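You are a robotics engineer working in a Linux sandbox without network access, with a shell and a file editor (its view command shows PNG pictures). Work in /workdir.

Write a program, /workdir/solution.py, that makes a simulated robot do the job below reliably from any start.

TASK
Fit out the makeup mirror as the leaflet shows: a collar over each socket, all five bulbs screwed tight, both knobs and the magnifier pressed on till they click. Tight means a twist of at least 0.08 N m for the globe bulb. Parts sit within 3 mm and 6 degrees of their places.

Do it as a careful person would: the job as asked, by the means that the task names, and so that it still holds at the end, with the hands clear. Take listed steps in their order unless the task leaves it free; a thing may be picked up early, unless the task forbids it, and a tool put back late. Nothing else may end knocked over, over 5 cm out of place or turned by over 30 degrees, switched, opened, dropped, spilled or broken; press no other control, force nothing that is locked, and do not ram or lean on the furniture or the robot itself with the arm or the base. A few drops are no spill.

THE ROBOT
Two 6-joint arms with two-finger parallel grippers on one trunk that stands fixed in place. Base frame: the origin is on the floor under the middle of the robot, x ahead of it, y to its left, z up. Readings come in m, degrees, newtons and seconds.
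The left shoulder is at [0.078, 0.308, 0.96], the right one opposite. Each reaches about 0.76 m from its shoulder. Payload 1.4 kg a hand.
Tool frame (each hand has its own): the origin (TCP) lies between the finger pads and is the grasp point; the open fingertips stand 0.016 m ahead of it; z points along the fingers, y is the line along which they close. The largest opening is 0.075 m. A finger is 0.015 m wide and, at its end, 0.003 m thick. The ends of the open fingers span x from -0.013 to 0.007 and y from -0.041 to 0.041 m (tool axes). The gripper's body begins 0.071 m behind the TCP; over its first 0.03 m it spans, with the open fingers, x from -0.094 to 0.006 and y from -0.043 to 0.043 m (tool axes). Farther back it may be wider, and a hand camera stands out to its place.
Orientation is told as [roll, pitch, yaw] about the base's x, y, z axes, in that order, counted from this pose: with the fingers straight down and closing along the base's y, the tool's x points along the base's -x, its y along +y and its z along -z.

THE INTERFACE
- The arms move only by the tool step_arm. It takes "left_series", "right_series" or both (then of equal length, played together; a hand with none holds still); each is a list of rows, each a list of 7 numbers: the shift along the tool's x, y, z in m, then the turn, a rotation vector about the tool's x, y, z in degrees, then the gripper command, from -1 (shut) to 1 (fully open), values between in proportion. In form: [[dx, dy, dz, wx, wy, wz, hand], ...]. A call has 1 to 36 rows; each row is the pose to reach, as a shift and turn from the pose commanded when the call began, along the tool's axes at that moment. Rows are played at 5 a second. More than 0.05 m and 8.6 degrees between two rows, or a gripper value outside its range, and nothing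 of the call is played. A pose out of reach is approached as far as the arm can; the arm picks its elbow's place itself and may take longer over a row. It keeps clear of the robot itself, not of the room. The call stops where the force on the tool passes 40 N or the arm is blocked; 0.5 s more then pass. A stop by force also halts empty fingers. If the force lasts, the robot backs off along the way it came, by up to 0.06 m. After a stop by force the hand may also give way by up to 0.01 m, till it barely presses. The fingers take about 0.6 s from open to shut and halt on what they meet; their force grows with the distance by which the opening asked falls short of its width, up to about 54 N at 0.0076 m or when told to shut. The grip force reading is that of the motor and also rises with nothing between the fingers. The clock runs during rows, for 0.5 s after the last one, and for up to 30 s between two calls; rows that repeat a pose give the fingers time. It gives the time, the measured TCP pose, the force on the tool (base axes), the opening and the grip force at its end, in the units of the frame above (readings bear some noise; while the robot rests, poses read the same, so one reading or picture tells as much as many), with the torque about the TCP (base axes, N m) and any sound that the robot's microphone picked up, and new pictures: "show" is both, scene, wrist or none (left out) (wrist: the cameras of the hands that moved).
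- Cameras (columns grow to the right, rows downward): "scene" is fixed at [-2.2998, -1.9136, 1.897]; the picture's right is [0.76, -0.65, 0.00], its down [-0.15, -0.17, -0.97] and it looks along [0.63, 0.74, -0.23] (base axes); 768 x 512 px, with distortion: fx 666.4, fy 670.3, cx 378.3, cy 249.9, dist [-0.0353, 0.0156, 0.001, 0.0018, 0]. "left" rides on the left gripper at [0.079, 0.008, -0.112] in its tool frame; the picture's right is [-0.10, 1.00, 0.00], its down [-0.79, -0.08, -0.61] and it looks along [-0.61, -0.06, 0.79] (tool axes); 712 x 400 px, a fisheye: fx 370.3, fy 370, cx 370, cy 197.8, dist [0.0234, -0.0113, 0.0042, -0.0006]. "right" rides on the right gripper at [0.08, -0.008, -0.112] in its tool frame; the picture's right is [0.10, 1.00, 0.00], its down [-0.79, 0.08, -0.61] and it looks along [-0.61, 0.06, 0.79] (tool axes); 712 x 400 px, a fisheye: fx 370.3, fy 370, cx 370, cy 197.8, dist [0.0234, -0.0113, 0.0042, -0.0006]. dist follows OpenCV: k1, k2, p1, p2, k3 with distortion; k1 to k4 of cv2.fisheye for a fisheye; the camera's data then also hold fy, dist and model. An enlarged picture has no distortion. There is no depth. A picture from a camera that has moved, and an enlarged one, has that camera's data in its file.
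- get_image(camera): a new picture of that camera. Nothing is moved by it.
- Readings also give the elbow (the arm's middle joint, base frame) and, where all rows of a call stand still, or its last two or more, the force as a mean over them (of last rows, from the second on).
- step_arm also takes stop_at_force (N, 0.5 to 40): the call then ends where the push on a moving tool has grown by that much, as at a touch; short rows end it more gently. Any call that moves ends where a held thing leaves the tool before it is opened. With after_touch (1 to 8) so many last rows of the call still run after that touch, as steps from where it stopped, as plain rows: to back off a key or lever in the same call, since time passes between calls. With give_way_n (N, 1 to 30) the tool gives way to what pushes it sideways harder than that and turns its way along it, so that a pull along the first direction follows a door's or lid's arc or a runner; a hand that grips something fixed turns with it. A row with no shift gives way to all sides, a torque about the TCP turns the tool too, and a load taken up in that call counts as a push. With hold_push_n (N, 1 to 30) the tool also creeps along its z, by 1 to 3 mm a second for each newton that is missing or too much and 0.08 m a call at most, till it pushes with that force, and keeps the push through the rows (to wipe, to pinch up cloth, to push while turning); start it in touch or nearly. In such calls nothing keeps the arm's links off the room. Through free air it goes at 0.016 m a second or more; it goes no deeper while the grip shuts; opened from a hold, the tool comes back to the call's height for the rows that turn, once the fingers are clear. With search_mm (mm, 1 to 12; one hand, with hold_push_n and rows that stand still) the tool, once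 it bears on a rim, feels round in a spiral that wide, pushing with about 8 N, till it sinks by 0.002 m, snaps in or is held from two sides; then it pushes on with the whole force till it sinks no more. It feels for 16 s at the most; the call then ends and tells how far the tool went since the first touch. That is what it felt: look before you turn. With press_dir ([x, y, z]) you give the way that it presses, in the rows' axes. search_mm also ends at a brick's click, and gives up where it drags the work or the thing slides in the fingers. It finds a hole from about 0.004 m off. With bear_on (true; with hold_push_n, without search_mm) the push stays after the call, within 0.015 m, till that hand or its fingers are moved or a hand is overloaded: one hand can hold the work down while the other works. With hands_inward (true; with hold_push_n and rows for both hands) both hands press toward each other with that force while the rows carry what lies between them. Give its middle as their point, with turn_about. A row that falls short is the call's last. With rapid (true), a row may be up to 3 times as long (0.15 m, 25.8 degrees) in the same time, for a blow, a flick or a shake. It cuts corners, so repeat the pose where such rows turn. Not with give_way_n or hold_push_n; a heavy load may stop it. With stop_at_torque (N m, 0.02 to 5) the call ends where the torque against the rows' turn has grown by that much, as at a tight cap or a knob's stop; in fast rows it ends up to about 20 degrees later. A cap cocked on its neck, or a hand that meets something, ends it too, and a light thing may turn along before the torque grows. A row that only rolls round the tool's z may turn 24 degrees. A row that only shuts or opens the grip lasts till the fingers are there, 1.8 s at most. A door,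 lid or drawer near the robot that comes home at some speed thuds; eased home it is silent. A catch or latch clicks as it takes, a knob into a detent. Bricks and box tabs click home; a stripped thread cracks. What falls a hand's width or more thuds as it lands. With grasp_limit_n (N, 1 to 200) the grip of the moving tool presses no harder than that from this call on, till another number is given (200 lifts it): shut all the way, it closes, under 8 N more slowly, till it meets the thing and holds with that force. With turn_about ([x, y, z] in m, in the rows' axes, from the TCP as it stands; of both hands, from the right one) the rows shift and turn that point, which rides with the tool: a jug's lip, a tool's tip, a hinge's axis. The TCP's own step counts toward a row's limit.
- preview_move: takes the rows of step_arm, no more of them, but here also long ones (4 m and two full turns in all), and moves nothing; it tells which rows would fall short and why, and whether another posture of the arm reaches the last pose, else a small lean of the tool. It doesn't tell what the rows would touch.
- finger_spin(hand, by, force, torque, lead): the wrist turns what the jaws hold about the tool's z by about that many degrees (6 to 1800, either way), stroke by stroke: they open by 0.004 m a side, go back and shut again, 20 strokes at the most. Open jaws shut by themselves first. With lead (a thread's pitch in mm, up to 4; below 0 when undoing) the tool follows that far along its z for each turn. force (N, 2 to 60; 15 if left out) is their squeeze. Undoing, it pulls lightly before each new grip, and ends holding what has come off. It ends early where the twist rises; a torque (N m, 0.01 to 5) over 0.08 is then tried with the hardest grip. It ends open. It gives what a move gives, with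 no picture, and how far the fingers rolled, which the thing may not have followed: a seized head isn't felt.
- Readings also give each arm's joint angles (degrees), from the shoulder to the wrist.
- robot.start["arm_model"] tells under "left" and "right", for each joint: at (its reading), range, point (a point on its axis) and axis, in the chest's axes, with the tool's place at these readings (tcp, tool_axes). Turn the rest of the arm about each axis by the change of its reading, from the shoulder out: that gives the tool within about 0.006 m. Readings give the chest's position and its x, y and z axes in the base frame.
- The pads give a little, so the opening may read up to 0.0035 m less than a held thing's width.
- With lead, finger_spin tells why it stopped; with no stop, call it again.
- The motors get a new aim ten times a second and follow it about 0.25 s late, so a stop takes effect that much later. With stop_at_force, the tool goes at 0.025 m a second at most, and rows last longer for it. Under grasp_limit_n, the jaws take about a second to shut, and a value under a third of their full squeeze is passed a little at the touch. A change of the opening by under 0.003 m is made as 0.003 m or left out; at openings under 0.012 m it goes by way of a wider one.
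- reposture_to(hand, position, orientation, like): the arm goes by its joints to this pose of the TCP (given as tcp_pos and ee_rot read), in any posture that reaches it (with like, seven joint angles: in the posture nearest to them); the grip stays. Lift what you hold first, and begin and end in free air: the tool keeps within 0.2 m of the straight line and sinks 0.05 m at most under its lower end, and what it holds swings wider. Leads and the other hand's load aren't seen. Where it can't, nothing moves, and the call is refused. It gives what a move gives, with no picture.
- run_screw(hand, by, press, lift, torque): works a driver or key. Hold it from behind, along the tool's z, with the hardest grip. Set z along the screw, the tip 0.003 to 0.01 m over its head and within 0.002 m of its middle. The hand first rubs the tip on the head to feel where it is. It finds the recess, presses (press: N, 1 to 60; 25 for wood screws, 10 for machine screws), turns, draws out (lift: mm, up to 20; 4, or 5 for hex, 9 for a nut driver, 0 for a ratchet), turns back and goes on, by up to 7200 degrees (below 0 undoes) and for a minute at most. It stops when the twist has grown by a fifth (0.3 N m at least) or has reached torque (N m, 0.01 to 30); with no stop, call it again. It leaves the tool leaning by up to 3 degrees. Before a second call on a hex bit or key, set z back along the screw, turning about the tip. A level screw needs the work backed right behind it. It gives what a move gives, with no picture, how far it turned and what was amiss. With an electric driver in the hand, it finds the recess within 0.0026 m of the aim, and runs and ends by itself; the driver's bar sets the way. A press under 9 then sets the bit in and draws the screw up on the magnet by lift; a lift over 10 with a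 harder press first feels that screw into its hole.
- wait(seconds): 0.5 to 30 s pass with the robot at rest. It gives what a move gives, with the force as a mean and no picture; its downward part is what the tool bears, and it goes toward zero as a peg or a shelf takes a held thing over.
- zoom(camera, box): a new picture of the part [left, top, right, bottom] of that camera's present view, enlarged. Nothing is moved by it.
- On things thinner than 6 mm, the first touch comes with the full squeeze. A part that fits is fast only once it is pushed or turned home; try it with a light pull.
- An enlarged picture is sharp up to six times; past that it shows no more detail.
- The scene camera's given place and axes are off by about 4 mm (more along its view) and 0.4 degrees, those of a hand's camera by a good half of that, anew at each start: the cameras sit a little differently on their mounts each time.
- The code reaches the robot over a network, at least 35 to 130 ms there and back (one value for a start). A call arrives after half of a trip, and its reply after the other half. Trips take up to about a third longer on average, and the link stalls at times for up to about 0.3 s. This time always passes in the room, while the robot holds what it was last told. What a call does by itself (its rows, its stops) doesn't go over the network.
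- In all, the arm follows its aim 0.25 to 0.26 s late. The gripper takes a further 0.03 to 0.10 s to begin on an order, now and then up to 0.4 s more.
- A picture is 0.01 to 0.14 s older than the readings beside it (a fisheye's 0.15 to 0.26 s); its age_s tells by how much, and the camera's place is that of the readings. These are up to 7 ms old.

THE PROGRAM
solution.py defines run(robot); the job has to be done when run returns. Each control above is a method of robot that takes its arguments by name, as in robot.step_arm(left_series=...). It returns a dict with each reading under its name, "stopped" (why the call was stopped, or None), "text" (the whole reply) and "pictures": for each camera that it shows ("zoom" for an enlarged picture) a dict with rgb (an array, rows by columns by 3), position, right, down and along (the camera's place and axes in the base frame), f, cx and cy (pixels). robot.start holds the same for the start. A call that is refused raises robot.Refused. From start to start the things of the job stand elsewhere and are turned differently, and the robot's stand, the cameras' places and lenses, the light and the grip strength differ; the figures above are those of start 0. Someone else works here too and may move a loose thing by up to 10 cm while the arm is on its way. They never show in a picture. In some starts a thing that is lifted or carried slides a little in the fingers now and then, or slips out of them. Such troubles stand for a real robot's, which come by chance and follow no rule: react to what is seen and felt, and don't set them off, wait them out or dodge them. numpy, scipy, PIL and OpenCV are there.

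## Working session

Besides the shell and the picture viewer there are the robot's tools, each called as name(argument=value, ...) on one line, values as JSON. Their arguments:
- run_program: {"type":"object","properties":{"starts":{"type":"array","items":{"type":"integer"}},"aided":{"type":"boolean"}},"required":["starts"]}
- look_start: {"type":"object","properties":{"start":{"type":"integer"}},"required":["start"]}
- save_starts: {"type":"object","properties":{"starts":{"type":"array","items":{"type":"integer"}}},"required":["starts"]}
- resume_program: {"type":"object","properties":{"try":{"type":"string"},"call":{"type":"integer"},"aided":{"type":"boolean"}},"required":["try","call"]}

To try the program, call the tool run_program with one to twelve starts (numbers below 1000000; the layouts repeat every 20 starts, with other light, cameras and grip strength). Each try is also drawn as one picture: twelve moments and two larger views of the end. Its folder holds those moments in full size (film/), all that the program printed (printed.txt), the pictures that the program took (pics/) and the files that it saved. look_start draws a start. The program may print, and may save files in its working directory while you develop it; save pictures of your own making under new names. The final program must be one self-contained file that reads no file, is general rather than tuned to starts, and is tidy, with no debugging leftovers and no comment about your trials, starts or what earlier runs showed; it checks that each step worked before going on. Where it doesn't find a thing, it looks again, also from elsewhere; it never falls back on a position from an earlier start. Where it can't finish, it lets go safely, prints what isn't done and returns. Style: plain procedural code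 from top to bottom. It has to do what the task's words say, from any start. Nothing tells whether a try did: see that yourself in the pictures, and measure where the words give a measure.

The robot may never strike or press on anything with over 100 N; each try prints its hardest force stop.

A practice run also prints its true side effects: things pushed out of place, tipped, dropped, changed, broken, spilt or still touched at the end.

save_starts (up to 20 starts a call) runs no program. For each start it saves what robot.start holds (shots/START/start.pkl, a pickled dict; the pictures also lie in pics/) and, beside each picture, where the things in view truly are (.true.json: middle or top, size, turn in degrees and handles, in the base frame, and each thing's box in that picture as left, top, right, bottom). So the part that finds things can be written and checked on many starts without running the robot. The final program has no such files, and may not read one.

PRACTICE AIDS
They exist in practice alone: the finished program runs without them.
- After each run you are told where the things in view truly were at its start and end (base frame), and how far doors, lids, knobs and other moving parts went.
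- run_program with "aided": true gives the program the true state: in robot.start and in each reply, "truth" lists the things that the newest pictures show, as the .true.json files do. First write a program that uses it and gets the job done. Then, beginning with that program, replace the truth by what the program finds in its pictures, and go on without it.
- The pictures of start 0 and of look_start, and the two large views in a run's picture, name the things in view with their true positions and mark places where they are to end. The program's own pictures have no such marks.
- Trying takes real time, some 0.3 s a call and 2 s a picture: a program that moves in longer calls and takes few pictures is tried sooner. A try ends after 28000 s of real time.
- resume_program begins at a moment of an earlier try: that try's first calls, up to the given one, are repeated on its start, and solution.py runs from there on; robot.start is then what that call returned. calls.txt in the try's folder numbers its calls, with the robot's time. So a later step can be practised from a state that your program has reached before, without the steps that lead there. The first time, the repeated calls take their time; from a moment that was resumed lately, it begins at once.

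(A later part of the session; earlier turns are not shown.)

```bash
cd /workdir; cat dev/src/00_head.py dev/src/10_arm.py
```

```text
"""Fit out the makeup mirror in the leaflet's order: magnifier, knobs, collars, bulbs.

The arms are soft and their readings are off, so every fine move is checked with a hand camera:
outlines of the known shapes are fitted to the picture, and a Kalman filter keeps the arms' pose
errors and the frame's place. The far sockets are out of reach, so the frame is drawn nearer for
the work and pushed back at the end. Lengths are in metres, in the base frame.
"""
import cv2
import numpy as np
from scipy.ndimage import map_coordinates
from scipy.spatial.transform import Rotation

MM = 0.001
DEG = np.pi / 180
UP = np.array([0.0, 0.0, 1.0])
HANDS = ('left', 'right')
SIDE = {'left': 1, 'right': -1}

# The robot.
JOINTS = [0, 1, 3, 4, 5, 6]
STIFFNESS = np.array([80.0, 80.0, 80.0, 10.0, 10.0, 10.0])
FRICTION_LAG = np.array([0.2, 0.65, 0.3, 0.35, 0.3, 0.35]) * DEG
FINGERS_DOWN = np.diag([-1.0, 1.0, -1.0])
FULL_OPENING = 0.075
FISHEYE_SHIFT = (-0.7, -0.55)  # pixels by which a whole picture is out of register with an enlarged one
FINGER_TIP = MM * np.array([(-18.8, 0, 0), (-4, 0, 16), (5.1, 0.6, 16.6), (5.1, 3.2, 16.6), (7, 4.9, 0)])
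# Where the left hand looks at the frame from at first: position, lean and swing in degrees.
SURVEY_POSES = [([0.42, 0.10, 0.93], 20, 0), ([0.48, 0.05, 0.88], 20, -35), ([0.46, 0.08, 0.88], 15, 35),
                ([0.38, 0.05, 0.95], 20, 20), ([0.46, 0.16, 0.92], 15, -25), ([0.44, 0.0, 0.90], 15, 10)]

# The desk, the mat on it and the holder in which the bulbs stand.
DESK_TOP = 0.740
MAT_TOP = 0.748
HOLDER_HEIGHT = 0.020
HOLDER_BORDER = 0.026
BULB_STAND = 0.006

# The frame in its own axes: origin under its middle, x towards the single far socket.
SLAB_HALF = np.array([0.145, 0.125])
SLAB_TOP = 0.026
SLAB_BEVEL = 0.0065
SOCKET_TOP = 0.042
SOCKETS = {'near left': (-0.060, 0.098), 'far left': (0.050, 0.098), 'top': (0.117, 0.0),
           'far right': (0.050, -0.098), 'near right': (-0.060, -0.098)}
SHAFTS = {'left shaft': (-0.120, 0.040), 'right shaft': (-0.120, -0.040)}
SEATS = {**SOCKETS, **SHAFTS, 'ring': (-0.052, -0.030)}
RING_TOP = 0.0328

# Heights of a part's foot over the frame's underside: where it meets its seat, below which it is no longer
# caught on the seat's rim, where it comes to rest without force, and where it is home.
MOUTH = {'magnifier': RING_TOP, 'knob': 0.038, 'collar': SOCKET_TOP, 'bulb': SOCKET_TOP}
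ENTERED = {'magnifier': 0.0303, 'knob': 0.0345, 'collar': 0.038, 'bulb': 0.0376}
RESTING = {'magnifier': 0.0286, 'knob': 0.027, 'collar': SLAB_TOP, 'bulb': 0.0364}
SEATED = {'magnifier': 0.0274, 'knob': 0.0258, 'collar': SLAB_TOP, 'bulb': 0.0283}

# Round shapes as (radius, height) corners of their convex profiles, from the foot up.
GLOBE_RADIUS = 0.021
GLOBE_HEIGHT = 0.039
PROFILES = {
    'socket': MM * np.array([(11, 0), (11, 15), (10, 16)]),
    'collar': MM * np.array([(18.5, 0), (18.9, 0.4), (18.9, 14), (18, 14.85)]),
    'magnifier': MM * np.array([(24.1, 0), (25, 0.9), (25, 15.9), (24.75, 16.5), (24.2, 16.7)]),
    'knob': MM * np.array([(12.2, 0), (12.2, 16.2), (11.55, 17.7), (10, 18.4)]),
    'bulb': np.array([(GLOBE_RADIUS * np.cos(a), GLOBE_HEIGHT + GLOBE_RADIUS * np.sin(a))
                      for a in np.linspace(-85, 85, 24) * DEG]),
    'neck': MM * np.array([(11, 14), (11, 22)]),
    'stem': MM * np.array([(6.4, 2.8), (6.9, 3.3), (6.9, 14)]),
}

# Mixes of red, green and blue in which a thing stands out from what lies round it.
DARK = np.array([-1.0, -1.0, -1.0]) / 3
PALE = np.array([0.5, 0.0, 0.5])
BRASS = np.array([1.0, 0.0, -1.0])
PINK = np.array([1.0, -1.0, 0.0])
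TINTS = {'socket': DARK, 'collar': BRASS, 'magnifier': PINK, 'knob': DARK, 'bulb': PALE}
INLAYS = {'collar': (0.0127, 0.0149, DARK), 'magnifier': (0.022, 0.0172, -PINK), 'knob': (0.00917, 0.0184, BRASS)}

# How each part is handled: its hand, the fingers' least lean, their squeeze, and a point of the tool
# that is put on the part's axis at some height above the foot.
HAND_FOR = {'magnifier': 'left', 'knob': 'right', 'collar': 'left', 'bulb': 'right'}
LEAN = {'magnifier': 25 * DEG, 'knob': 20 * DEG, 'collar': 30 * DEG, 'bulb': 30 * DEG}
SQUEEZE = {'magnifier': 40, 'knob': 40, 'collar': 25, 'bulb': 30}
TIP = MM * np.array([0.5, 0.0, 12.0])
GRIP = {'magnifier': (TIP, 0.0145), 'knob': (TIP, 0.012), 'collar': (TIP, 0.0105),
        'bulb': (MM * np.array([-3.0, 0.0, 3.0]), GLOBE_HEIGHT)}
JAW_ROOM = 0.014
PRESS_POINT = MM * np.array([4.0, 0.0, 16.6])
PITCH = 0.0028
SWING = 35 * DEG  # half of a screwing stroke
TIGHT = 0.3  # N m; well over what is asked, well under what turns the frame

# The steps in the leaflet's order, in stages: how far behind the mat's edge the frame's middle stands, and what is fitted.
STAGES = [
    (0.125, [('magnifier', 'ring'), ('knob', 'left shaft'), ('knob', 'right shaft')]),
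    (0.028, [('collar', seat) for seat in ('top', 'far right', 'far left', 'near right', 'near left')]
     + [('bulb', seat) for seat in ('top', 'far left', 'far right')]),
    (0.080, [('bulb', 'near left'), ('bulb', 'near right')]),
]

state = {}


class Mishap(Exception):
    """A step that did not work."""


# ---------------------------------------------------------------- geometry

def turn(vector):
    return cv2.Rodrigues(np.asarray(vector, float))[0]


def turn_vector(matrix):
    return Rotation.from_matrix(matrix).as_rotvec()


def unit(vector):
    return vector / np.linalg.norm(vector, axis=-1, keepdims=True)


def flat(vector):
    return np.array([vector[0], vector[1], 0.0])


def apart(first, second):
    """The distance between two points as seen from above."""
    return np.linalg.norm(flat(first) - flat(second))


def circle(radius, height, angles):
    return np.stack([radius * np.cos(angles), radius * np.sin(angles), np.full(len(angles), height)], 1)


def placed(pose, points):
    """Points given in the axes of a pose (position, rotation matrix)."""
    return np.asarray(points) @ pose[1].T + pose[0]


def compose(outer, inner):
    return placed(outer, inner[0]), outer[1] @ inner[1]


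def inverse(pose):
    return -pose[1].T @ pose[0], pose[1].T


def shifted(pose, vector):
    return pose[0] + vector, pose[1]


def loose(shift, angle):
    """The covariance of a twist that is about so large."""
    return np.diag(np.r_[np.ones(3) * shift, np.ones(3) * angle] + 1e-6) ** 2


def twist_between(start, goal):
    return np.r_[goal[0] - start[0], turn_vector(goal[1] @ start[1].T)]


def twisted(pose, twist, pivot=None):
    """The pose turned by twist[3:] about the pivot, or about its own origin, and shifted by twist[:3]."""
    pivot = pose[0] if pivot is None else pivot
    rotation = turn(twist[3:])
    return pivot + rotation @ (pose[0] - pivot) + twist[:3], rotation @ pose[1]


# ---------------------------------------------------------------- the arms

def arm_chain(start, hand):
    """The joints' points, axes and readings and the tool's pose in the posture of the arm's model."""
    model, chest = start['arm_model'][hand], np.array(start['chest position'])
    tool_axes = Rotation.from_matrix(np.array(model['tool_axes']).T).as_matrix()
    points, axes, angles, ranges = (np.array(model[key], float)[JOINTS] for key in ('point', 'axis', 'at', 'range'))
    return {'points': chest + points, 'axes': unit(axes), 'angles': angles * DEG, 'ranges': ranges * DEG,
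            'tool': (chest + model['tcp'], tool_axes)}


def forward(hand, angles):
    """The tool's pose as it would be read at these joint angles, and its Jacobian."""
    chain = state['chain'][hand]
    pose = (np.zeros(3), np.eye(3))
    points, axes = [], []
    for point, axis, angle in zip(chain['points'], chain['axes'], angles - chain['angles']):
        points.append(placed(pose, point))
        axes.append(pose[1] @ axis)
        rotation = turn(axis * angle)
        pose = compose(pose, (point - rotation @ point, rotation))
    tool = compose(pose, chain['tool'])
    return tool, np.vstack([np.cross(axes, tool[0] - np.array(points)).T, np.array(axes).T])


def arm_base(hand):
    return flat(state['chain'][hand]['points'][0])


def bearing(hand, position):
    away = flat(position) - arm_base(hand)
    return np.arctan2(away[1], away[0])


def solve_arm(hand, pose):
    """Joint angles for a pose as read, and whether the arm takes it with room to spare."""
    angles = np.array([-SIDE[hand] * bearing(hand, pose[0]), 45 * DEG, 70 * DEG, 45 * DEG, 90 * DEG, 0.0])
    for _ in range(25):
        reached, jacobian = forward(hand, angles)
        miss = twist_between(reached, pose)
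        if np.abs(miss).max() < 1e-5:
            break
        step = np.linalg.solve(jacobian.T @ jacobian + 1e-5 * np.eye(6), jacobian.T @ miss)
        angles = angles + step * min(1.0, 0.4 / np.abs(step).max())
        angles[2] = max(angles[2], 16 * DEG)
    low, high = state['chain'][hand]['ranges'].T
    inside = (angles > low + 3 * DEG).all() and (angles < high - 3 * DEG).all()
    return angles, bool(inside and angles[2] > 38 * DEG and np.abs(miss).max() < 1e-3)


def reading(hand, name):
    return np.array(state['readings'][f'{hand}_{name}'], float).squeeze()


def read_pose(hand):
    rotation = Rotation.from_euler('xyz', reading(hand, 'ee_rot'), degrees=True).as_matrix()
    return reading(hand, 'tcp_pos'), rotation @ FINGERS_DOWN


def error_model(hand, pose):
    """How the filter's state moves the true tool away from a pose as read (a twist about the TCP).

    Each arm has 15 entries: joint offsets, a shift and a turn at the tool, and a shift of its base.
    """
    jacobian = forward(hand, solve_arm(hand, pose)[0])[1]
    matrix = np.zeros((6, 33))
    first = 15 * HANDS.index(hand)
    matrix[:, first:first + 15] = np.hstack([jacobian, np.kron(np.eye(2), pose[1]), np.eye(6, 3)])
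    return matrix


def as_true(hand, pose):
    return twisted(pose, error_model(hand, pose) @ state['mean'], pose[0])


def as_read(hand, pose):
    guess = pose
    for _ in range(2):
        error = error_model(hand, guess) @ state['mean']
        guess = twisted(pose, -error, pose[0])
    return guess


def tool_pose(hand):
    """Where the tool truly is: the readings, corrected by the filter and by the latest picture."""
    pose = as_true(hand, read_pose(hand))
    return twisted(pose, state['seen offset'][hand], pose[0])


def leaning(hand, position, lean, swing=0.0):
    """A tool pose whose fingers lean away from the arm's base, swung about the vertical."""
    return np.array(position, float), turn(UP * (bearing(hand, position) + swing)) @ turn([0, -lean, 0]) @ FINGERS_DOWN


def outward(hand, pose):
    return unit(flat(pose[0]) - arm_base(hand))


def reachable(hand, pose):
    return solve_arm(hand, shifted(as_read(hand, pose), 0.006 * outward(hand, pose)))[1]


def loaded(hand, pose, force, point=None):
    """The command under which the springy arm, held at this pose, bears on a point with a force."""
    angles = solve_arm(hand, pose)[0]
    unloaded, jacobian = forward(hand, angles)
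    lever = np.zeros(3) if point is None else point - pose[0]
    bent = forward(hand, angles + jacobian.T @ np.r_[force, np.cross(lever, force)] / STIFFNESS)[0]
    return pose[0] + bent[0] - unloaded[0], bent[1] @ unloaded[1].T @ pose[1]


def call(control, **arguments):
    try:
        reply = getattr(state['robot'], control)(**arguments)
    except state['robot'].Refused as refusal:
        raise Mishap(f'{control} was refused: {refusal}')
    state['readings'].update(reply)
    state['clicks'] += any('heard' in line and ('snap' in line or 'click' in line) for line in reply['text'].splitlines())
    DBG['calls'] += 1  #dbg
    return reply


def led(hand, start, goal):
    """The two ends of a straight move, with each joint commanded ahead by what its friction holds back."""
    ends = [solve_arm(hand, pose)[0] for pose in (start, goal)]
    lead = state['lead'][hand] = np.clip(state['lead'][hand] + 2 * (ends[1] - ends[0]), -FRICTION_LAG, FRICTION_LAG)
    return [twisted(pose, forward(hand, angles)[1] @ lead) for pose, angles in zip((start, goal), ends)]


def play(paths, pace=0.03, rest=3, turn_pace=6 * DEG, **options):
    """Command each hand along its list of poses, at most `pace` a row, then let the arms settle."""
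    rows = {hand: [] for hand in paths}
    for goals in zip(*paths.values()):
        legs = {hand: led(hand, state['command'][hand], goal) for hand, goal in zip(paths, goals)}
        steps = {hand: twist_between(*leg) for hand, leg in legs.items()}
        count = 1 + int(max(max(np.linalg.norm(s[:3]) / pace, np.linalg.norm(s[3:]) / turn_pace) for s in steps.values()))
        for hand, goal in zip(paths, goals):
            rows[hand] += [twisted(legs[hand][0], steps[hand] * (i + 1) / count) for i in range(count)]
            state['command'][hand] = goal
    for hand in paths:
        rows[hand] += rows[hand][-1:] * rest
    texts = []
    for first in range(0, len(rows[hand]), 36):
        series = {}
        for hand in paths:
            part = [compose(inverse(state['sent'][hand]), pose) for pose in rows[hand][first:first + 36]]
            series[hand + '_series'] = [[*p.tolist(), *(turn_vector(r) / DEG).tolist(), state['jaws'][hand]] for p, r in part]
        reply = call('step_arm', **series, **options)
        state['sent'].update({hand: rows[hand][first:first + 36][-1] for hand in paths})
        texts.append(reply['text'])
        trace(reply, paths)  #dbg
        if reply['stopped'] or 'out of reach' in reply['text']:
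            for hand in paths:
                state['command'][hand] = state['sent'][hand] = read_pose(hand)
                state['lead'][hand] = np.zeros(6)
            break
    for hand in paths:
        held = state['held'][hand]
        if held and ('left the tool' in texts[-1] or reading(hand, 'width') < 0.5 * width_of(held['kind'])):
            state['held'][hand] = None
            state['lost'] = hand, held['kind'], placed(tool_pose(hand), held['pose'][0])
            raise Mishap(f"the {held['kind']} slipped out of the fingers")
    return '\n'.join(texts)


def set_jaws(openings, squeeze=200):
    """Open each hand's jaws to a width; a width of zero shuts them with the given squeeze."""
    for hand, opening in openings.items():
        state['jaws'][hand] = float(min(1.0, 2 * opening / FULL_OPENING - 1))
    return play({hand: [state['command'][hand]] for hand in openings}, grasp_limit_n=squeeze)


def drawn_in(hand, command):
    """A commanded pose, drawn towards the arm's base if it lies beyond reach."""
    for _ in range(25):
        if solve_arm(hand, command)[1]:
            break
        command = shifted(command, -0.004 * outward(hand, command))
    return command
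```

```bash
cd /workdir; cat dev/src/20_see.py dev/src/30_frame.py
```

```text
# ---------------------------------------------------------------- pictures

def project(view, points):
    """Pixel places of points in the base frame."""
    picture, (position, axes) = view['picture'], view['camera']
    x, y, z = np.moveaxis((np.asarray(points) - position) @ axes, -1, 0)
    if picture.get('model') == 'fisheye':
        radius = np.hypot(x, y) + 1e-12
        angle = np.arctan2(radius, z)
        scale = angle * np.polyval([*picture['dist'][::-1], 1.0], np.minimum(angle, 1.4) ** 2) / radius
    else:
        scale = 1 / np.maximum(z, 1e-3)
    return np.stack([picture['cx'] + picture['f'] * scale * x,
                     picture['cy'] + picture.get('fy', picture['f']) * scale * y], -1)


def sample(image, pixels, order=1, outside=0.0):
    return map_coordinates(image, [pixels[..., 1], pixels[..., 0]], order=order, cval=outside)


def paint_hull(mask, view, points):
    hull = cv2.convexHull(np.clip(project(view, points), -4000, 4000).round().astype(np.int32))
    cv2.fillConvexPoly(mask, hull, 1)


def gripper_mask(view):
    """The pixels that the fingers and the gripper's body may cover."""
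    mask = np.zeros(view['image'].shape[:2], np.uint8)
    half = float(reading(view['hand'], 'width')) / 2
    finger = MM * np.array([(-8, -3, 19), (9, -3, 19), (-8, 6, 19), (9, 6, 19), (9, -3, -75), (-94, -3, -71),
                            (-94, 6, -71), (9, 25, -75), (-50, 25, -71), (12, 13, -20)])
    body = MM * np.array([(x, y, z) for x in (-94, 9) for y in (-55, 55) for z in (-85, -64)])
    for corners in (finger + [0, half, 0], (finger + [0, half, 0]) * [1, -1, 1], body):
        edges = corners[:, None, None] + np.linspace(0, 1, 5)[:, None] * (corners[None] - corners[:, None])[:, :, None]
        paint_hull(mask, view, placed(view['tool'], edges.reshape(-1, 3)))
    return mask


def take_view(hand, box=None):
    """A picture of a hand's camera, or an enlarged part of it, with the best known camera pose."""
    if box is None:
        picture = call('get_image', camera=hand)['pictures'][hand]
        picture = dict(picture, cx=picture['cx'] + FISHEYE_SHIFT[0], cy=picture['cy'] + FISHEYE_SHIFT[1])
    else:
        picture = call('zoom', camera=hand, box=box)['pictures']['zoom']
    axes = Rotation.from_matrix(np.array([picture['right'], picture['down'], picture['along']]).T).as_matrix()
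    mount = state['camera place'][hand] - state['mount error'][hand], read_pose(hand)[1].T @ axes
    tool = tool_pose(hand)
    image = cv2.GaussianBlur(picture['rgb'].astype(np.float32), (0, 0), 0.7 if box is None else 1.2)
    view = {'hand': hand, 'picture': picture, 'image': image, 'mount': mount,
            'tool': tool, 'camera': compose(tool, mount), 'scale': picture['f'] / 370}
    view['gripper'] = gripper_mask(view)
    if box is None:
        state['wide view'][hand] = view
    keep_view(view)  #dbg
    return view


def take_close_view(hand, point, radius):
    """An enlarged picture of a ball of this radius round a point."""
    wide = state['wide view'][hand]
    wide = dict(wide, camera=compose(tool_pose(hand), wide['mount']))
    half = min(wide['picture']['f'] * radius / np.linalg.norm(point - wide['camera'][0]), 190)
    middle = np.clip(project(wide, point), half, np.array(wide['image'].shape[1::-1]) - half)
    return take_view(hand, [int(v) for v in (*(middle - half), *(middle + half))])


# ---------------------------------------------------------------- fitting shapes to a picture

def solid(profile, grown=0.0):
    angles = np.linspace(0, 2 * np.pi, 64, endpoint=False)
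    middle = profile[:, 1].mean()
    return np.vstack([circle(r + grown, z + grown * np.sign(z - middle), angles) for r, z in profile])


def silhouette(eye, profile, count):
    """Points on the outline of a round solid as seen from the eye, and the outline's directions."""
    points = solid(profile)
    along = unit(points.mean(0) - eye)
    right = unit(np.cross(along, [0.01, 0.02, 1.0]))
    rays = points - eye
    plane = np.stack([rays @ right, rays @ np.cross(along, right)], 1) / (rays @ along)[:, None]
    order = cv2.convexHull((plane * 1e4).astype(np.float32), returnPoints=False)[:, 0]
    order = np.append(order, order[0])
    length = np.r_[0, np.cumsum(np.linalg.norm(np.diff(plane[order], axis=0), axis=1))]
    at = (np.arange(count) + 0.5) / count * length[-1]
    outline = np.stack([np.interp(at, length, points[order, k]) for k in range(3)], 1)
    return outline, unit(np.diff(points[order], axis=0))[np.searchsorted(length, at) - 1]


def edge(points, directions, tint, spread=1.0, hidden=None):
    """A piece of outline. Its tint falls off towards the left of its direction; None stands for any change."""
    return {'points': points, 'directions': directions, 'tint': tint, 'spread': spread, 'hidden': hidden}


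def rim(radius, height, angles, tint, **options):
    """An arc that is seen from above, with the tint inside it."""
    return edge(circle(radius, height, angles), -circle(1.0, 0.0, angles + np.pi / 2), tint, **options)


def find_edge(view, pose, piece, reach):
    """Search across a piece of outline: its points in view, their normals and the edges' pixels."""
    points = placed(pose, piece['points'])
    pixels = project(view, points)
    along = unit(project(view, points + 1e-4 * piece['directions'] @ pose[1].T) - pixels)
    normals = np.stack([along[:, 1], -along[:, 0]], 1)
    offsets = np.arange(-reach - 2, reach + 2.1, 0.5)
    lines = pixels[:, None] + offsets[:, None] * normals[:, None]
    hidden = np.zeros(view['image'].shape[:2], np.uint8) if piece['hidden'] is None else piece['hidden']
    shown = ~sample(hidden, lines, order=0, outside=1).any(1)
    colours = np.stack([sample(view['image'][..., k], lines) for k in range(3)], 2)
    change = colours[:, :-4] - colours[:, 4:]
    fall = np.sqrt((change ** 2).mean(2)) if piece['tint'] is None else change @ piece['tint']
    best = np.clip((fall * (1 - 0.3 * (offsets[2:-2] / reach) ** 2)).argmax(1), 1, fall.shape[1] - 2)
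    before, peak, after = (fall[np.arange(len(best)), best + k] for k in (-1, 0, 1))
    offset = offsets[best + 2] + 0.25 * np.clip((before - after) / np.minimum(before - 2 * peak + after, -1e-6), -2, 2)
    found = (peak > 5) & (np.abs(offset) < reach - 0.4)
    if piece['tint'] is DARK:
        offset = offset + 0.35
    return {'points': piece['points'][shown], 'normals': normals[shown], 'found': found[shown],
            'pixels': (pixels + offset[:, None] * normals)[shown], 'spread': np.full(shown.sum(), piece['spread'])}


def fit(view, outline, pose, covariance, pivot, reaches):
    """Move a model, within a prior on its twist about the pivot, till its outline meets the edges.

    Returns the pose, its twist and covariance, the number of edge points matched and their share of those in view.
    """
    prior = np.linalg.inv(covariance)
    twist, moved = np.zeros(6), pose
    for reach in reaches:
        pieces = [find_edge(view, moved, piece, reach) for piece in outline(view, moved)]
        seen = {key: np.concatenate([piece[key] for piece in pieces]) for key in pieces[0]}
        for _ in range(4):
            points = placed(moved, seen['points'])
            pixels = project(view, points)
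            miss = ((seen['pixels'] - pixels) * seen['normals']).sum(1)
            slope = np.stack([((project(view, points + 1e-5 * axis) - pixels) * seen['normals']).sum(1) / 1e-5
                              for axis in np.eye(3)], 1)
            jacobian = np.hstack([slope, np.cross(points - pivot - twist[:3], slope)])
            spread = seen['spread'] * max(1.0, reach / 3)
            weight = seen['found'] / spread ** 2 / (1 + (miss / (0.6 * spread)) ** 2)
            information = prior + jacobian.T @ (jacobian * weight[:, None])
            twist = twist + np.linalg.solve(information, jacobian.T @ (weight * miss) - prior @ twist)
            moved = twisted(pose, twist, pivot)
    matched = seen['found'] & (np.abs(miss) < seen['spread'] * np.sqrt(view['scale']))
    keep_fit(view, pixels, matched, miss)  #dbg
    return {'pose': moved, 'twist': twist, 'covariance': np.linalg.inv(information),
            'matched': int(matched.sum()), 'share': matched.sum() / max(len(matched), 1),
            'shown': len(matched),  #dbg
            }


# ---------------------------------------------------------------- finding the frame

def frame_pose():
    x, y, yaw = state['mean'][30:]
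    return np.array([x, y, MAT_TOP]), turn(UP * yaw)


def seat_point(seat, height, frame=None):
    return placed(frame or frame_pose(), [*SEATS[seat], height])


def frame_solids():
    """What stands on the frame: kind and foot point in the frame's axes."""
    solids = [('socket', [*SEATS[seat], SLAB_TOP]) for seat in SOCKETS if ('collar', seat) not in state['fitted']]
    solids += [(kind, [*SEATS[seat], SEATED[kind]]) for kind, seat in state['fitted']]
    return [(kind, np.array(foot)) for kind, foot in solids]


def held_mask(view):
    mask = view['gripper'].copy()
    held = state['held'][view['hand']]
    if held:
        profile = np.vstack([PROFILES[held['kind']], [0.008, 0.0]])
        paint_hull(mask, view, placed(compose(view['tool'], held['pose']), solid(profile, 0.003)))
    return mask


def frame_outline(view, pose):
    """The frame's edges as this view shows them, each with a mask of what hides it."""
    eye = placed(inverse(pose), view['camera'][0])
    hidden = held_mask(view)
    pieces = []
    around = np.linspace(0, 2 * np.pi, 24, endpoint=False)
    for kind, foot in sorted(frame_solids(), key=lambda item: np.linalg.norm(item[1] + UP * PROFILES[item[0]][-1, 1] - eye)):
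        if kind != 'bulb':
            points, directions = silhouette(eye - foot, PROFILES[kind], 36)
            pieces.append(edge(points + foot, directions, TINTS[kind], 1.0 if kind == 'socket' else 2.5, hidden))
        if kind == 'collar':
            top = rim(0.011, SOCKET_TOP - MM, around, -BRASS, spread=1.5, hidden=hidden)
            pieces.append(dict(top, points=top['points'] + flat(foot)))
        hidden = hidden.copy()
        paint_hull(hidden, view, placed(pose, solid(PROFILES[kind], MM) + foot))
    if ('magnifier', 'ring') not in state['fitted']:
        centre = flat(SEATS['ring'])
        facing = np.arctan2(*(eye - centre)[1::-1])
        for piece in (rim(0.0287, RING_TOP, facing + np.pi + np.linspace(-1.2, 1.2, 20), DARK, hidden=hidden),
                      rim(0.0262, RING_TOP, facing + np.linspace(-0.9, 0.9, 16), -DARK, hidden=hidden)):
            pieces.append(dict(piece, points=piece['points'] + centre))
    for axis, sign in ((0, 1), (0, -1), (1, 1), (1, -1)):
        outward = sign * np.eye(3)[axis]
        along = np.cross(outward, UP)
        near = eye @ outward > SLAB_HALF[axis]
        core = outward * (SLAB_HALF[axis] - SLAB_BEVEL) + UP * (SLAB_BEVEL if near else SLAB_TOP - SLAB_BEVEL)
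        line = core + SLAB_BEVEL * unit(np.cross(eye - core, along))
        points = line + np.linspace(-1, 1, 30)[:, None] * (SLAB_HALF[1 - axis] - 0.015) * along
        pieces.append(edge(points, np.tile(along, (30, 1)), PALE, 4.0 if near else 1.5, hidden))
    return pieces


def guess_frame(view, covariance):
    """A coarse search for the frame: its white top against what lies beside it and stands on it."""
    pairs = []
    for axis, sign in ((0, 1), (0, -1), (1, 1), (1, -1)):
        outward = sign * np.eye(3)[axis]
        near = placed(inverse(frame_pose()), view['camera'][0]) @ outward > SLAB_HALF[axis]
        for share in np.linspace(-0.9, 0.9, 8):
            border = outward * SLAB_HALF[axis] + np.cross(outward, UP) * share * SLAB_HALF[1 - axis]
            pairs.append((border - 0.008 * outward + UP * SLAB_TOP, border + 0.008 * outward + UP * SLAB_TOP * (not near)))
    for kind, foot in frame_solids():
        radius = PROFILES[kind][:, 0].max()
        if kind in ('socket', 'collar', 'knob'):
            pairs += [(foot + way * (radius + 0.007), foot + way * radius / 2 + UP * 0.008)
                      for way in circle(1.0, 0.0, np.linspace(0, 2 * np.pi, 8, endpoint=False))]
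    points = placed(frame_pose(), pairs) - view['tool'][0]
    whiteness = cv2.GaussianBlur(np.log(view['image'].min(2) + 10), (0, 0), 1.5)
    hidden = held_mask(view)
    random = np.random.default_rng(0)
    best = np.zeros((1, 6))
    for count, shrink in ((12000, 1.0), (3000, 0.25), (2000, 0.1), (2000, 0.04)):
        twists = best[random.integers(len(best), size=count)] + shrink * random.multivariate_normal(np.zeros(6), covariance, count)
        turned = np.einsum('nij,pkj->npki', Rotation.from_rotvec(twists[:, 3:]).as_matrix(), points, optimize=True)
        pixels = project(view, turned + twists[:, None, None, :3] + view['tool'][0])
        values = sample(whiteness, pixels, order=0)
        contrast = np.clip(values[..., 0] - values[..., 1], -0.1, 0.5)
        score = np.where(sample(hidden, pixels, order=0, outside=1).any(2), 0.2, contrast).sum(1)
        score -= 0.1 * np.einsum('ni,ij,nj->n', twists, np.linalg.inv(covariance), twists)
        best = twists[np.argsort(-score)[:15]]
    return best[0]


def loosen_frame(shift, angle):
    """Allow for the frame having moved by about so much."""
    state['covariance'][30:, 30:] += np.diag([shift, shift, angle]) ** 2


def match_frame(view):
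    """Fit the frame to a view, and correct the filter and the view's camera pose by it."""
    hand, pivot, frame = view['hand'], view['tool'][0], frame_pose()
    model = -error_model(hand, read_pose(hand))
    model[:, 30:] = np.array([[1, 0, 0, 0, 0, 0], [0, 1, 0, 0, 0, 0], [*np.cross(UP, pivot - frame[0]), 0, 0, 1]]).T
    play_noise = loose(1.2 * MM, 0.2 * DEG)
    for shift, angle in ((2 * MM, 0.7 * DEG), (0.015, 5 * DEG), (0.06, 12 * DEG)):
        slack = model[:, 30:] @ np.diag([shift, shift, angle]) ** 2 @ model[:, 30:].T
        covariance = model @ state['covariance'] @ model.T + play_noise + slack
        start = guess_frame(view, covariance) if np.trace(covariance[:3, :3]) > (6 * MM) ** 2 else np.zeros(6)
        result = fit(view, frame_outline, twisted(frame, start, pivot), covariance, pivot, (10, 6, 4, 3, 2))
        note('frame fit', hand, shift, result['matched'], result['shown'])  #dbg
        if result['matched'] > 60 and result['share'] > 0.55:
            break
    else:
        return False
    found = result['pose']
    twist = np.r_[placed(found, placed(inverse(frame), pivot)) - pivot, turn_vector(found[1] @ frame[1].T)]
    twist -= state['seen offset'][hand]
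    noise = result['covariance'] + play_noise
    if twist @ np.linalg.solve(model @ state['covariance'] @ model.T + noise, twist) > 30:
        loosen_frame(0.05, 10 * DEG)
    gain = state['covariance'] @ model.T @ np.linalg.inv(model @ state['covariance'] @ model.T + noise)
    state['mean'] = state['mean'] + gain @ twist
    state['covariance'] = state['covariance'] - gain @ model @ state['covariance']
    view['tool'] = compose(compose(frame_pose(), inverse(found)), view['tool'])
    view['camera'] = compose(view['tool'], view['mount'])
    expected = as_true(hand, read_pose(hand))
    state['seen offset'][hand] = np.r_[view['tool'][0] - expected[0], turn_vector(view['tool'][1] @ expected[1].T)]
    note('  twist', twist[:3] / MM, twist[3:] / DEG, 'offset', state['seen offset'][hand][:3] / MM, 'frame', state['mean'][30:32], state['mean'][32] / DEG)  #dbg
    return True


def look(hand):
    """A picture of the hand's camera; where it shows the frame, the tool's true pose is taken from it."""
    view = take_view(hand)
    view['located'] = match_frame(view)
    return view
```

```bash
cd /workdir; cat dev/src/35_parts.py dev/src/40_move.py
```

```text
# ---------------------------------------------------------------- finding the parts

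def finger_outline(view, pose):
    pieces = []
    for side in (1, -1):
        corners = (FINGER_TIP + [0, reading(view['hand'], 'width') / 2, 0]) * [1, side, 1]
        for start, end, count in zip(corners, corners[1:], (8, 4, 3, 8)):
            points = start + np.linspace(0.15, 0.85, count)[:, None] * (end - start)
            pieces.append(edge(points, np.tile(side * unit(end - start), (count, 1)), DARK))
    return pieces


def calibrate_mount(hand):
    """Find how far the camera sits from its given place, by the fingertips in its pictures."""
    for close, spread, reaches in ((False, 3 * MM, (14, 8, 4, 2)), (True, MM, (8, 4, 3))):
        view = take_close_view(hand, placed(tool_pose(hand), [0, 0, 0.008]), 0.05) if close else take_view(hand)
        result = fit(view, finger_outline, view['tool'], loose(spread, 0.0), view['tool'][0], reaches)
        note('mount', hand, result['matched'], result['shown'], result['twist'][:3] @ view['tool'][1] / MM)  #dbg
        if result['matched'] > 25:
            state['mount error'][hand] += result['twist'][:3] @ view['tool'][1]


def width_of(kind):
    return 2 * PROFILES[kind][:, 0].max()


def height_of(kind):
    return PROFILES[kind][:, 1].max()


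def part_outline(kind, hidden=None, lowest=-1.0):
    """A part's outline from some height up, and the rim of what is set into its top."""
    def outline(view, pose):
        points, directions = silhouette(placed(inverse(pose), view['camera'][0]), PROFILES[kind], 48)
        shown = points[:, 2] > lowest
        pieces = [edge(points[shown], directions[shown], TINTS[kind], hidden=hidden)]
        if kind in INLAYS:
            radius, height, tint = INLAYS[kind]
            pieces.append(rim(radius, height, np.linspace(0, 2 * np.pi, 32, endpoint=False), tint, hidden=hidden))
        return pieces
    return outline


def bulb_outline(view, pose):
    """The outline of a bulb that is seen whole: globe, neck and threaded stem."""
    eye = placed(inverse(pose), view['camera'][0])
    pieces = []
    for name, count, others in (('bulb', 48, ['neck']), ('neck', 40, ['bulb']), ('stem', 40, ['neck'])):
        points, directions = silhouette(eye, PROFILES[name], count)
        covered = np.zeros(view['image'].shape[:2], np.uint8)
        for other in others:
            paint_hull(covered, view, placed(pose, solid(PROFILES[other], MM)))
        free = sample(covered, project(view, placed(pose, points)), order=0) == 0
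        pieces.append(edge(points[free], directions[free], None, 2.0 if name == 'stem' else 1.0))
    return pieces


def globe_outline(view, pose):
    return bulb_outline(view, pose)[:2]


def seat_outline(kind):
    """What shows of a part that is in its seat."""
    return globe_outline if kind == 'bulb' else part_outline(kind, lowest=0.007 if kind == 'magnifier' else -1.0)


def outline_contrast(view, kind, feet, hidden):
    """How well the picture agrees with an upright part standing at each of these places."""
    profile = PROFILES[kind]
    rays = unit(feet + UP * profile[:, 1].mean() - view['camera'][0])
    right = unit(np.cross(rays, UP))
    angles = (np.arange(16)[:, None] + 0.5) * np.pi / 8
    normals = np.cos(angles) * right[:, None] + np.sin(angles) * np.cross(right, rays)[:, None]
    level = normals * [1, 1, 0]
    corner = profile[(np.stack([np.linalg.norm(level, axis=2), normals[..., 2]], 2) @ profile.T).argmax(2)]
    border = feet[:, None] + corner[..., :1] * unit(level) + corner[..., 1:] * UP
    pairs = [(border - 1.8 * MM * normals, border + 1.8 * MM * normals, TINTS[kind])]
    if kind in INLAYS:
        radius, height, tint = INLAYS[kind]
        pairs.append((*(feet[:, None] + circle(radius + step, height, angles[:, 0]) for step in (-2.2 * MM, 1.8 * MM)), tint))
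    total, count = 0.0, 0
    for inside, outside, tint in pairs:
        inside, outside = project(view, inside), project(view, outside)
        tinted = np.log(view['image'] + 8) @ tint.astype(np.float32)
        shown = (sample(hidden, inside, order=0, outside=1) + sample(hidden, outside, order=0, outside=1)) == 0
        total += (np.clip((sample(tinted, inside) - sample(tinted, outside)) / 0.25, -0.3, 1.0) * shown).sum(1)
        count += shown.sum(1)
    return total / np.maximum(count + 2, 14 * len(pairs))


def ground_under(points):
    """The height of what lies under each point: the frame, the mat or the desk."""
    on_frame = (np.abs(placed(inverse(frame_pose()), points)[..., :2]) < SLAB_HALF).all(-1)
    x, y, _ = placed(inverse(state['home']), points).T
    on_mat = (x > -state['mat']['front']) & (y < state['mat']['left']) & (y > -state['mat']['right'])
    return np.where(on_frame, MAT_TOP + SLAB_TOP, np.where(on_mat, MAT_TOP, DESK_TOP))


def find_mat_edge(view, way, reaches, lanes):
    """How far the blue mat reaches from the frame's middle along one of its axes."""
    points = placed(frame_pose(), reaches[:, None, None] * way + lanes)
    blueness = np.median(sample(np.log(view['image'] + 8) @ -BRASS, project(view, points)), axis=1)
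    return reaches[6 + np.correlate(blueness, [1] * 6 + [0] + [-1] * 6).argmax()]


def spot_parts(view, kind, around, radius, rise=None):
    """The feet of the upright parts of a kind that the view shows within a radius of a place, best first.

    They are looked for at some rise over the ground or, with none given, at the height of the place.
    """
    steps = np.arange(-radius, radius, 2 * MM)
    feet = around + np.stack([*np.meshgrid(steps, steps), np.zeros((len(steps),) * 2)], 2).reshape(-1, 3)
    feet = feet[np.linalg.norm(feet - around, axis=1) < radius]
    if rise is not None:
        for _, foot in frame_solids():
            feet = feet[np.linalg.norm((feet - placed(frame_pose(), foot))[:, :2], axis=1) > 0.015]
        feet[:, 2] = ground_under(feet) + rise
    hidden = held_mask(view)
    scores = np.concatenate([outline_contrast(view, kind, some, hidden) for some in np.array_split(feet, 1 + len(feet) // 5000)])
    found = []
    while scores.max() > 0.4:
        foot = feet[scores.argmax()]
        score = scores.max()  #dbg
        scores[np.linalg.norm(feet - foot, axis=1) < 0.75 * width_of(kind)] = 0
        result = fit(view, part_outline(kind, hidden), (foot, np.eye(3)), loose([5 * MM, 5 * MM, MM], 0.3 * DEG), foot, (5, 3, 2))
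        note('spot', kind, result['pose'][0], 'score %.2f' % score, result['matched'], result['shown'])  #dbg
        if result['matched'] > 25 and result['share'] > 0.6:
            found.append(result['pose'][0])
    return found


def forget_part(kind, foot):
    state['parts'][kind] = [other for other in state['parts'][kind] if apart(other, foot) > 0.015]


def update_parts(view, kind, around, radius):
    """Replace what is known of the loose parts of a kind near a place by what the view shows."""
    found = spot_parts(view, kind, around, radius, BULB_STAND if kind == 'bulb' else 0.0)
    for foot in state['parts'][kind]:
        covered = sample(held_mask(view), project(view, foot + solid(PROFILES[kind])), order=0, outside=1)
        if apart(foot, around) < radius and not covered.any():
            forget_part(kind, foot)
    for foot in found:
        forget_part(kind, foot)
    state['parts'][kind] += found


def fit_slid(view, outline, pose, middle):
    """Fit a part that may have slid or tilted between the fingers, trying the least slides first."""
    slides = [(shift, tilt) for shift in range(-4, 5) for tilt in range(-3, 4)]
    points = sum(len(piece['points']) for piece in outline(view, pose))
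    best = None
    for count, (shift, tilt) in enumerate(sorted(slides, key=lambda slide: np.hypot(*slide))):
        result = {'pose': twisted(pose, np.r_[3 * MM * shift * view['camera'][1][:, 1], 10 * DEG * tilt * view['tool'][1][:, 1]], middle)}
        for reaches in ((14, 9, 6), (6, 4, 3)):
            result = fit(view, outline, result['pose'], loose(3 * MM, 4 * DEG), middle, reaches)
        result['share'] = min(result['share'], result['matched'] / points)
        result['score'] = result['share'] - 0.02 * np.hypot(shift, tilt)
        if best is None or result['score'] > best['score']:
            best = result
        if best['share'] > 0.74 - 0.002 * count:
            break
    best['tries'] = count + 1  #dbg
    return best


def measure_held(hand, outline=None):
    """Find in an enlarged picture how the held part lies in the fingers."""
    held = state['held'][hand]
    kind = held['kind']
    middle = placed(compose(tool_pose(hand), held['pose']), UP * GRIP[kind][1])
    view = take_close_view(hand, middle - UP * (GRIP[kind][1] - height_of(kind) / 2), 0.6 * max(width_of(kind), height_of(kind)) + 0.01)
    before = compose(view['tool'], held['pose'])
    result = fit_slid(view, outline or (bulb_outline if kind == 'bulb' else part_outline(kind)), before, middle)
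    note('held', kind, result['matched'], result['shown'], 'twist', twist_between(before, result['pose'])[:3] / MM, twist_between(before, result['pose'])[3:] / DEG, 'tries', result['tries'])  #dbg
    if result['share'] < 0.5:
        raise Mishap(f'the {kind} is not seen in the fingers')
    held['pose'] = compose(inverse(view['tool']), result['pose'])


def measure_seated(hand, kind, seat, height):
    """A part on its seat: how far off its foot is sideways, the foot's height and the tilt; None if it isn't seen."""
    look(hand)
    pose = (seat_point(seat, height), np.eye(3))
    view = take_close_view(hand, placed(pose, UP * 0.55 * height_of(kind)), 0.5 * max(width_of(kind), height_of(kind)) + 0.01)
    result = fit(view, seat_outline(kind), pose, loose([MM, MM, 3 * MM], 2 * DEG), placed(pose, UP * 0.01), (14, 8, 5, 3))
    foot = placed(inverse(frame_pose()), result['pose'][0])
    note('seated', kind, seat, result['matched'], result['shown'], '%.2f %.2f z %.2f' % (*((foot[:2] - SEATS[seat]) / MM), foot[2] / MM), 'tilt', result['pose'][1][:2, 2] / DEG, 'T', tr(kind if kind != 'bulb' else 'globe', seat_point(seat, height)))  #dbg
    if result['share'] < 0.5:
        return None
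    return {'aside': np.linalg.norm(foot[:2] - SEATS[seat]), 'height': foot[2], 'tilt': np.arccos(result['pose'][1][2, 2])}


# ---------------------------------------------------------------- moving among the things

def obstacles():
    """What stands about, as kinds and foot points."""
    things = [(kind, foot) for kind, feet in state['parts'].items() for foot in feet]
    return things + [(kind, placed(frame_pose(), foot)) for kind, foot in frame_solids()]


def blocks():
    """The frame and the bulbs' holder, as poses of their undersides with half lengths and heights."""
    return [(frame_pose(), np.r_[SLAB_HALF, SLAB_TOP - 0.004]), *state['holders']]


def clearance(pose, opening, spared):
    """The least gap between the gripper at a pose and the things round the spared point."""
    finger = MM * np.array([(-4, 4, 16), (5, 4, 16), (-19, 4, 0), (7, 6, 0), (-38, 8, -20), (9, 12, -20), (9, 18, -45),
                            (-65, 12, -45), (-94, 8, -71), (9, 25, -71)]) + [0, opening / 2, 0]
    camera = MM * np.array([(x, y, z) for x, z in ((60, -95), (100, -125), (85, -150)) for y in (-30, 0, 30)])
    points = placed(pose, np.vstack([finger, finger * [1, -1, 1], camera]))
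    gaps = [(np.abs(placed(inverse(block), points)) - size).max(1).min() for block, size in blocks()]
    for kind, foot in obstacles():
        if apart(foot, spared) > 0.01:
            beside = np.linalg.norm((points - foot)[:, :2], axis=1) - width_of(kind) / 2
            gaps.append(np.maximum(beside, points[:, 2] - foot[2] - height_of(kind)).min())
    return min(gaps)


def passing_height(hand, goal):
    """The height of the TCP at which the hand and its load clear all that stands near the way to a goal."""
    way = np.linspace(flat(tool_pose(hand)[0]), flat(goal[0]), 12)
    tops = [foot[2] + height_of(kind) for kind, foot in obstacles() if np.linalg.norm(way - flat(foot), axis=1).min() < 0.16]
    held = state['held'][hand]
    hang = max(0.017, -(goal[1] @ held['pose'][0])[2]) if held else 0.017
    return max(tops + [MAT_TOP + SOCKET_TOP]) + hang + 0.02


def travel(hand, goal):
    """Go to a true pose: up, across and down."""
    end = as_read(hand, goal)
    state['seen offset'][hand] = np.zeros(6)
    for _ in range(3):
        start = state['command'][hand]
        path = []
        if apart(start[0], end[0]) > 0.02 or np.linalg.norm(twist_between(start, end)[3:]) > 12 * DEG:
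            level = passing_height(hand, goal) + end[0][2] - goal[0][2]
            path = [drawn_in(hand, shifted(pose, UP * (level - pose[0][2]))) for pose in (start, end) if pose[0][2] < level - 0.003]
        play({hand: path + [end]}, pace=0.02 if state['held'][hand] else 0.03)
        if np.linalg.norm(read_pose(hand)[0] - end[0]) < 0.02:
            return
    raise Mishap(f'the {hand} hand did not get where it was sent')


def lift(hand, rise, pace=0.008):
    return play({hand: [drawn_in(hand, shifted(state['command'][hand], UP * rise))]}, pace=pace)


def park(hand):
    goal = leaning(hand, arm_base(hand) + [0.27, 0.06 * SIDE[hand], MAT_TOP + 0.2], 15 * DEG)
    if np.linalg.norm(tool_pose(hand)[0] - goal[0]) > 0.03:
        travel(hand, goal)


def park_other(hand):
    park(HANDS[1 - HANDS.index(hand)])


def run_in(hand, command):
    """Come down to a command always from the same side, so that the joints' friction acts alike."""
    aside = 0.008 * (np.cross(UP, outward(hand, command)) - outward(hand, command))
    top = shifted(command, UP * 0.011)
    state['seen offset'][hand] = np.zeros(6)
    play({hand: [shifted(top, UP * 0.004), shifted(top, aside + UP * 0.008), top, command]}, pace=0.008)


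def steer(hand, find_goal, tolerance, tries):
    """Come down to a goal, and correct the command till the pictures show the tool there."""
    run_in(hand, as_read(hand, find_goal(None)))
    for attempt in range(tries):
        view = look(hand)
        miss = twist_between(view['tool'], find_goal(view))
        note('miss', miss[:3] / MM, miss[3:] / DEG)  #dbg
        if attempt == tries - 1 or (np.linalg.norm(miss[:2]) < tolerance and np.linalg.norm(miss[3:5]) < 1.2 * DEG):
            return miss
        run_in(hand, twisted(state['command'][hand], miss * (0.7 if np.linalg.norm(miss[:3]) < 3 * MM else 1.0)))


def look_over(hand, place):
    """Look down on a place from above and in front."""
    away = flat(place) - arm_base(hand)
    position = arm_base(hand) + unit(away) * np.clip(np.linalg.norm(away) - 0.06, 0.3, 0.51) + UP * (MAT_TOP + 0.15)
    park_other(hand)
    travel(hand, leaning(hand, position, 15 * DEG))
    return look(hand)


def side_of(hand):
    """The middle of the place beside the frame where a hand's parts are laid out."""
    return placed(state['home'], [-0.12, 0.28 * SIDE[hand], 0.0])


def look_for_parts():
    """Find the loose parts on both sides of the frame and in front of it."""
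    for hand in HANDS:
        kinds = sorted({kind for kind, _ in state['to do'] if HAND_FOR[kind] == hand})
        for place, radius in ((placed(frame_pose(), [-0.19, 0.1 * SIDE[hand], 0.0]), 0.1), (side_of(hand), 0.22)):
            view = look_over(hand, place)
            for kind in kinds:
                update_parts(view, kind, place, radius)
    note('parts', {kind: [list(np.round(foot[:2], 3).tolist()) for foot in feet] for kind, feet in state['parts'].items()})  #dbg


def survey():
    """Let each hand see the frame from several poses, which shows the arm's errors, and measure the mat."""
    fronts = []
    for hand in HANDS:
        located = 0
        for position, lean, swing in SURVEY_POSES:
            travel(hand, leaning(hand, np.array(position) * [1, SIDE[hand], 1], lean * DEG, swing * DEG * SIDE[hand]))
            if not state['mount error'][hand].any():
                calibrate_mount(hand)
            located += look(hand)['located']
            if located == 3:
                break
        else:
            raise Mishap(f'the {hand} camera does not find the frame')
        park(hand)
        view, ahead, aside = look(hand), np.eye(3)[0], np.eye(3)[1] * SIDE[hand]
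        fronts.append(find_mat_edge(view, -ahead, np.arange(0.12, 0.32, MM), np.linspace(0.1 * aside, 0.35 * aside, 26)))
        state['mat'][hand] = find_mat_edge(view, aside, np.arange(0.34, 0.56, MM), np.linspace(-0.18 * ahead, 0 * ahead, 26))
    state['home'], state['mat']['front'] = frame_pose(), np.mean(fronts)
    note('home', state['home'][0], fronts, state['mat'], tr('frame'))  #dbg


def place_holder():
    """Note the holder's place, by the bulbs that stand in it."""
    if state['parts']['bulb'] and not state['holders']:
        feet = placed(inverse(state['home']), state['parts']['bulb'])[:, :2]
        low, high = feet.min(0) - HOLDER_BORDER, feet.max(0) + HOLDER_BORDER
        state['holders'].append((compose(state['home'], (flat(low + high) / 2, np.eye(3))), np.r_[(high - low) / 2, HOLDER_HEIGHT]))
```

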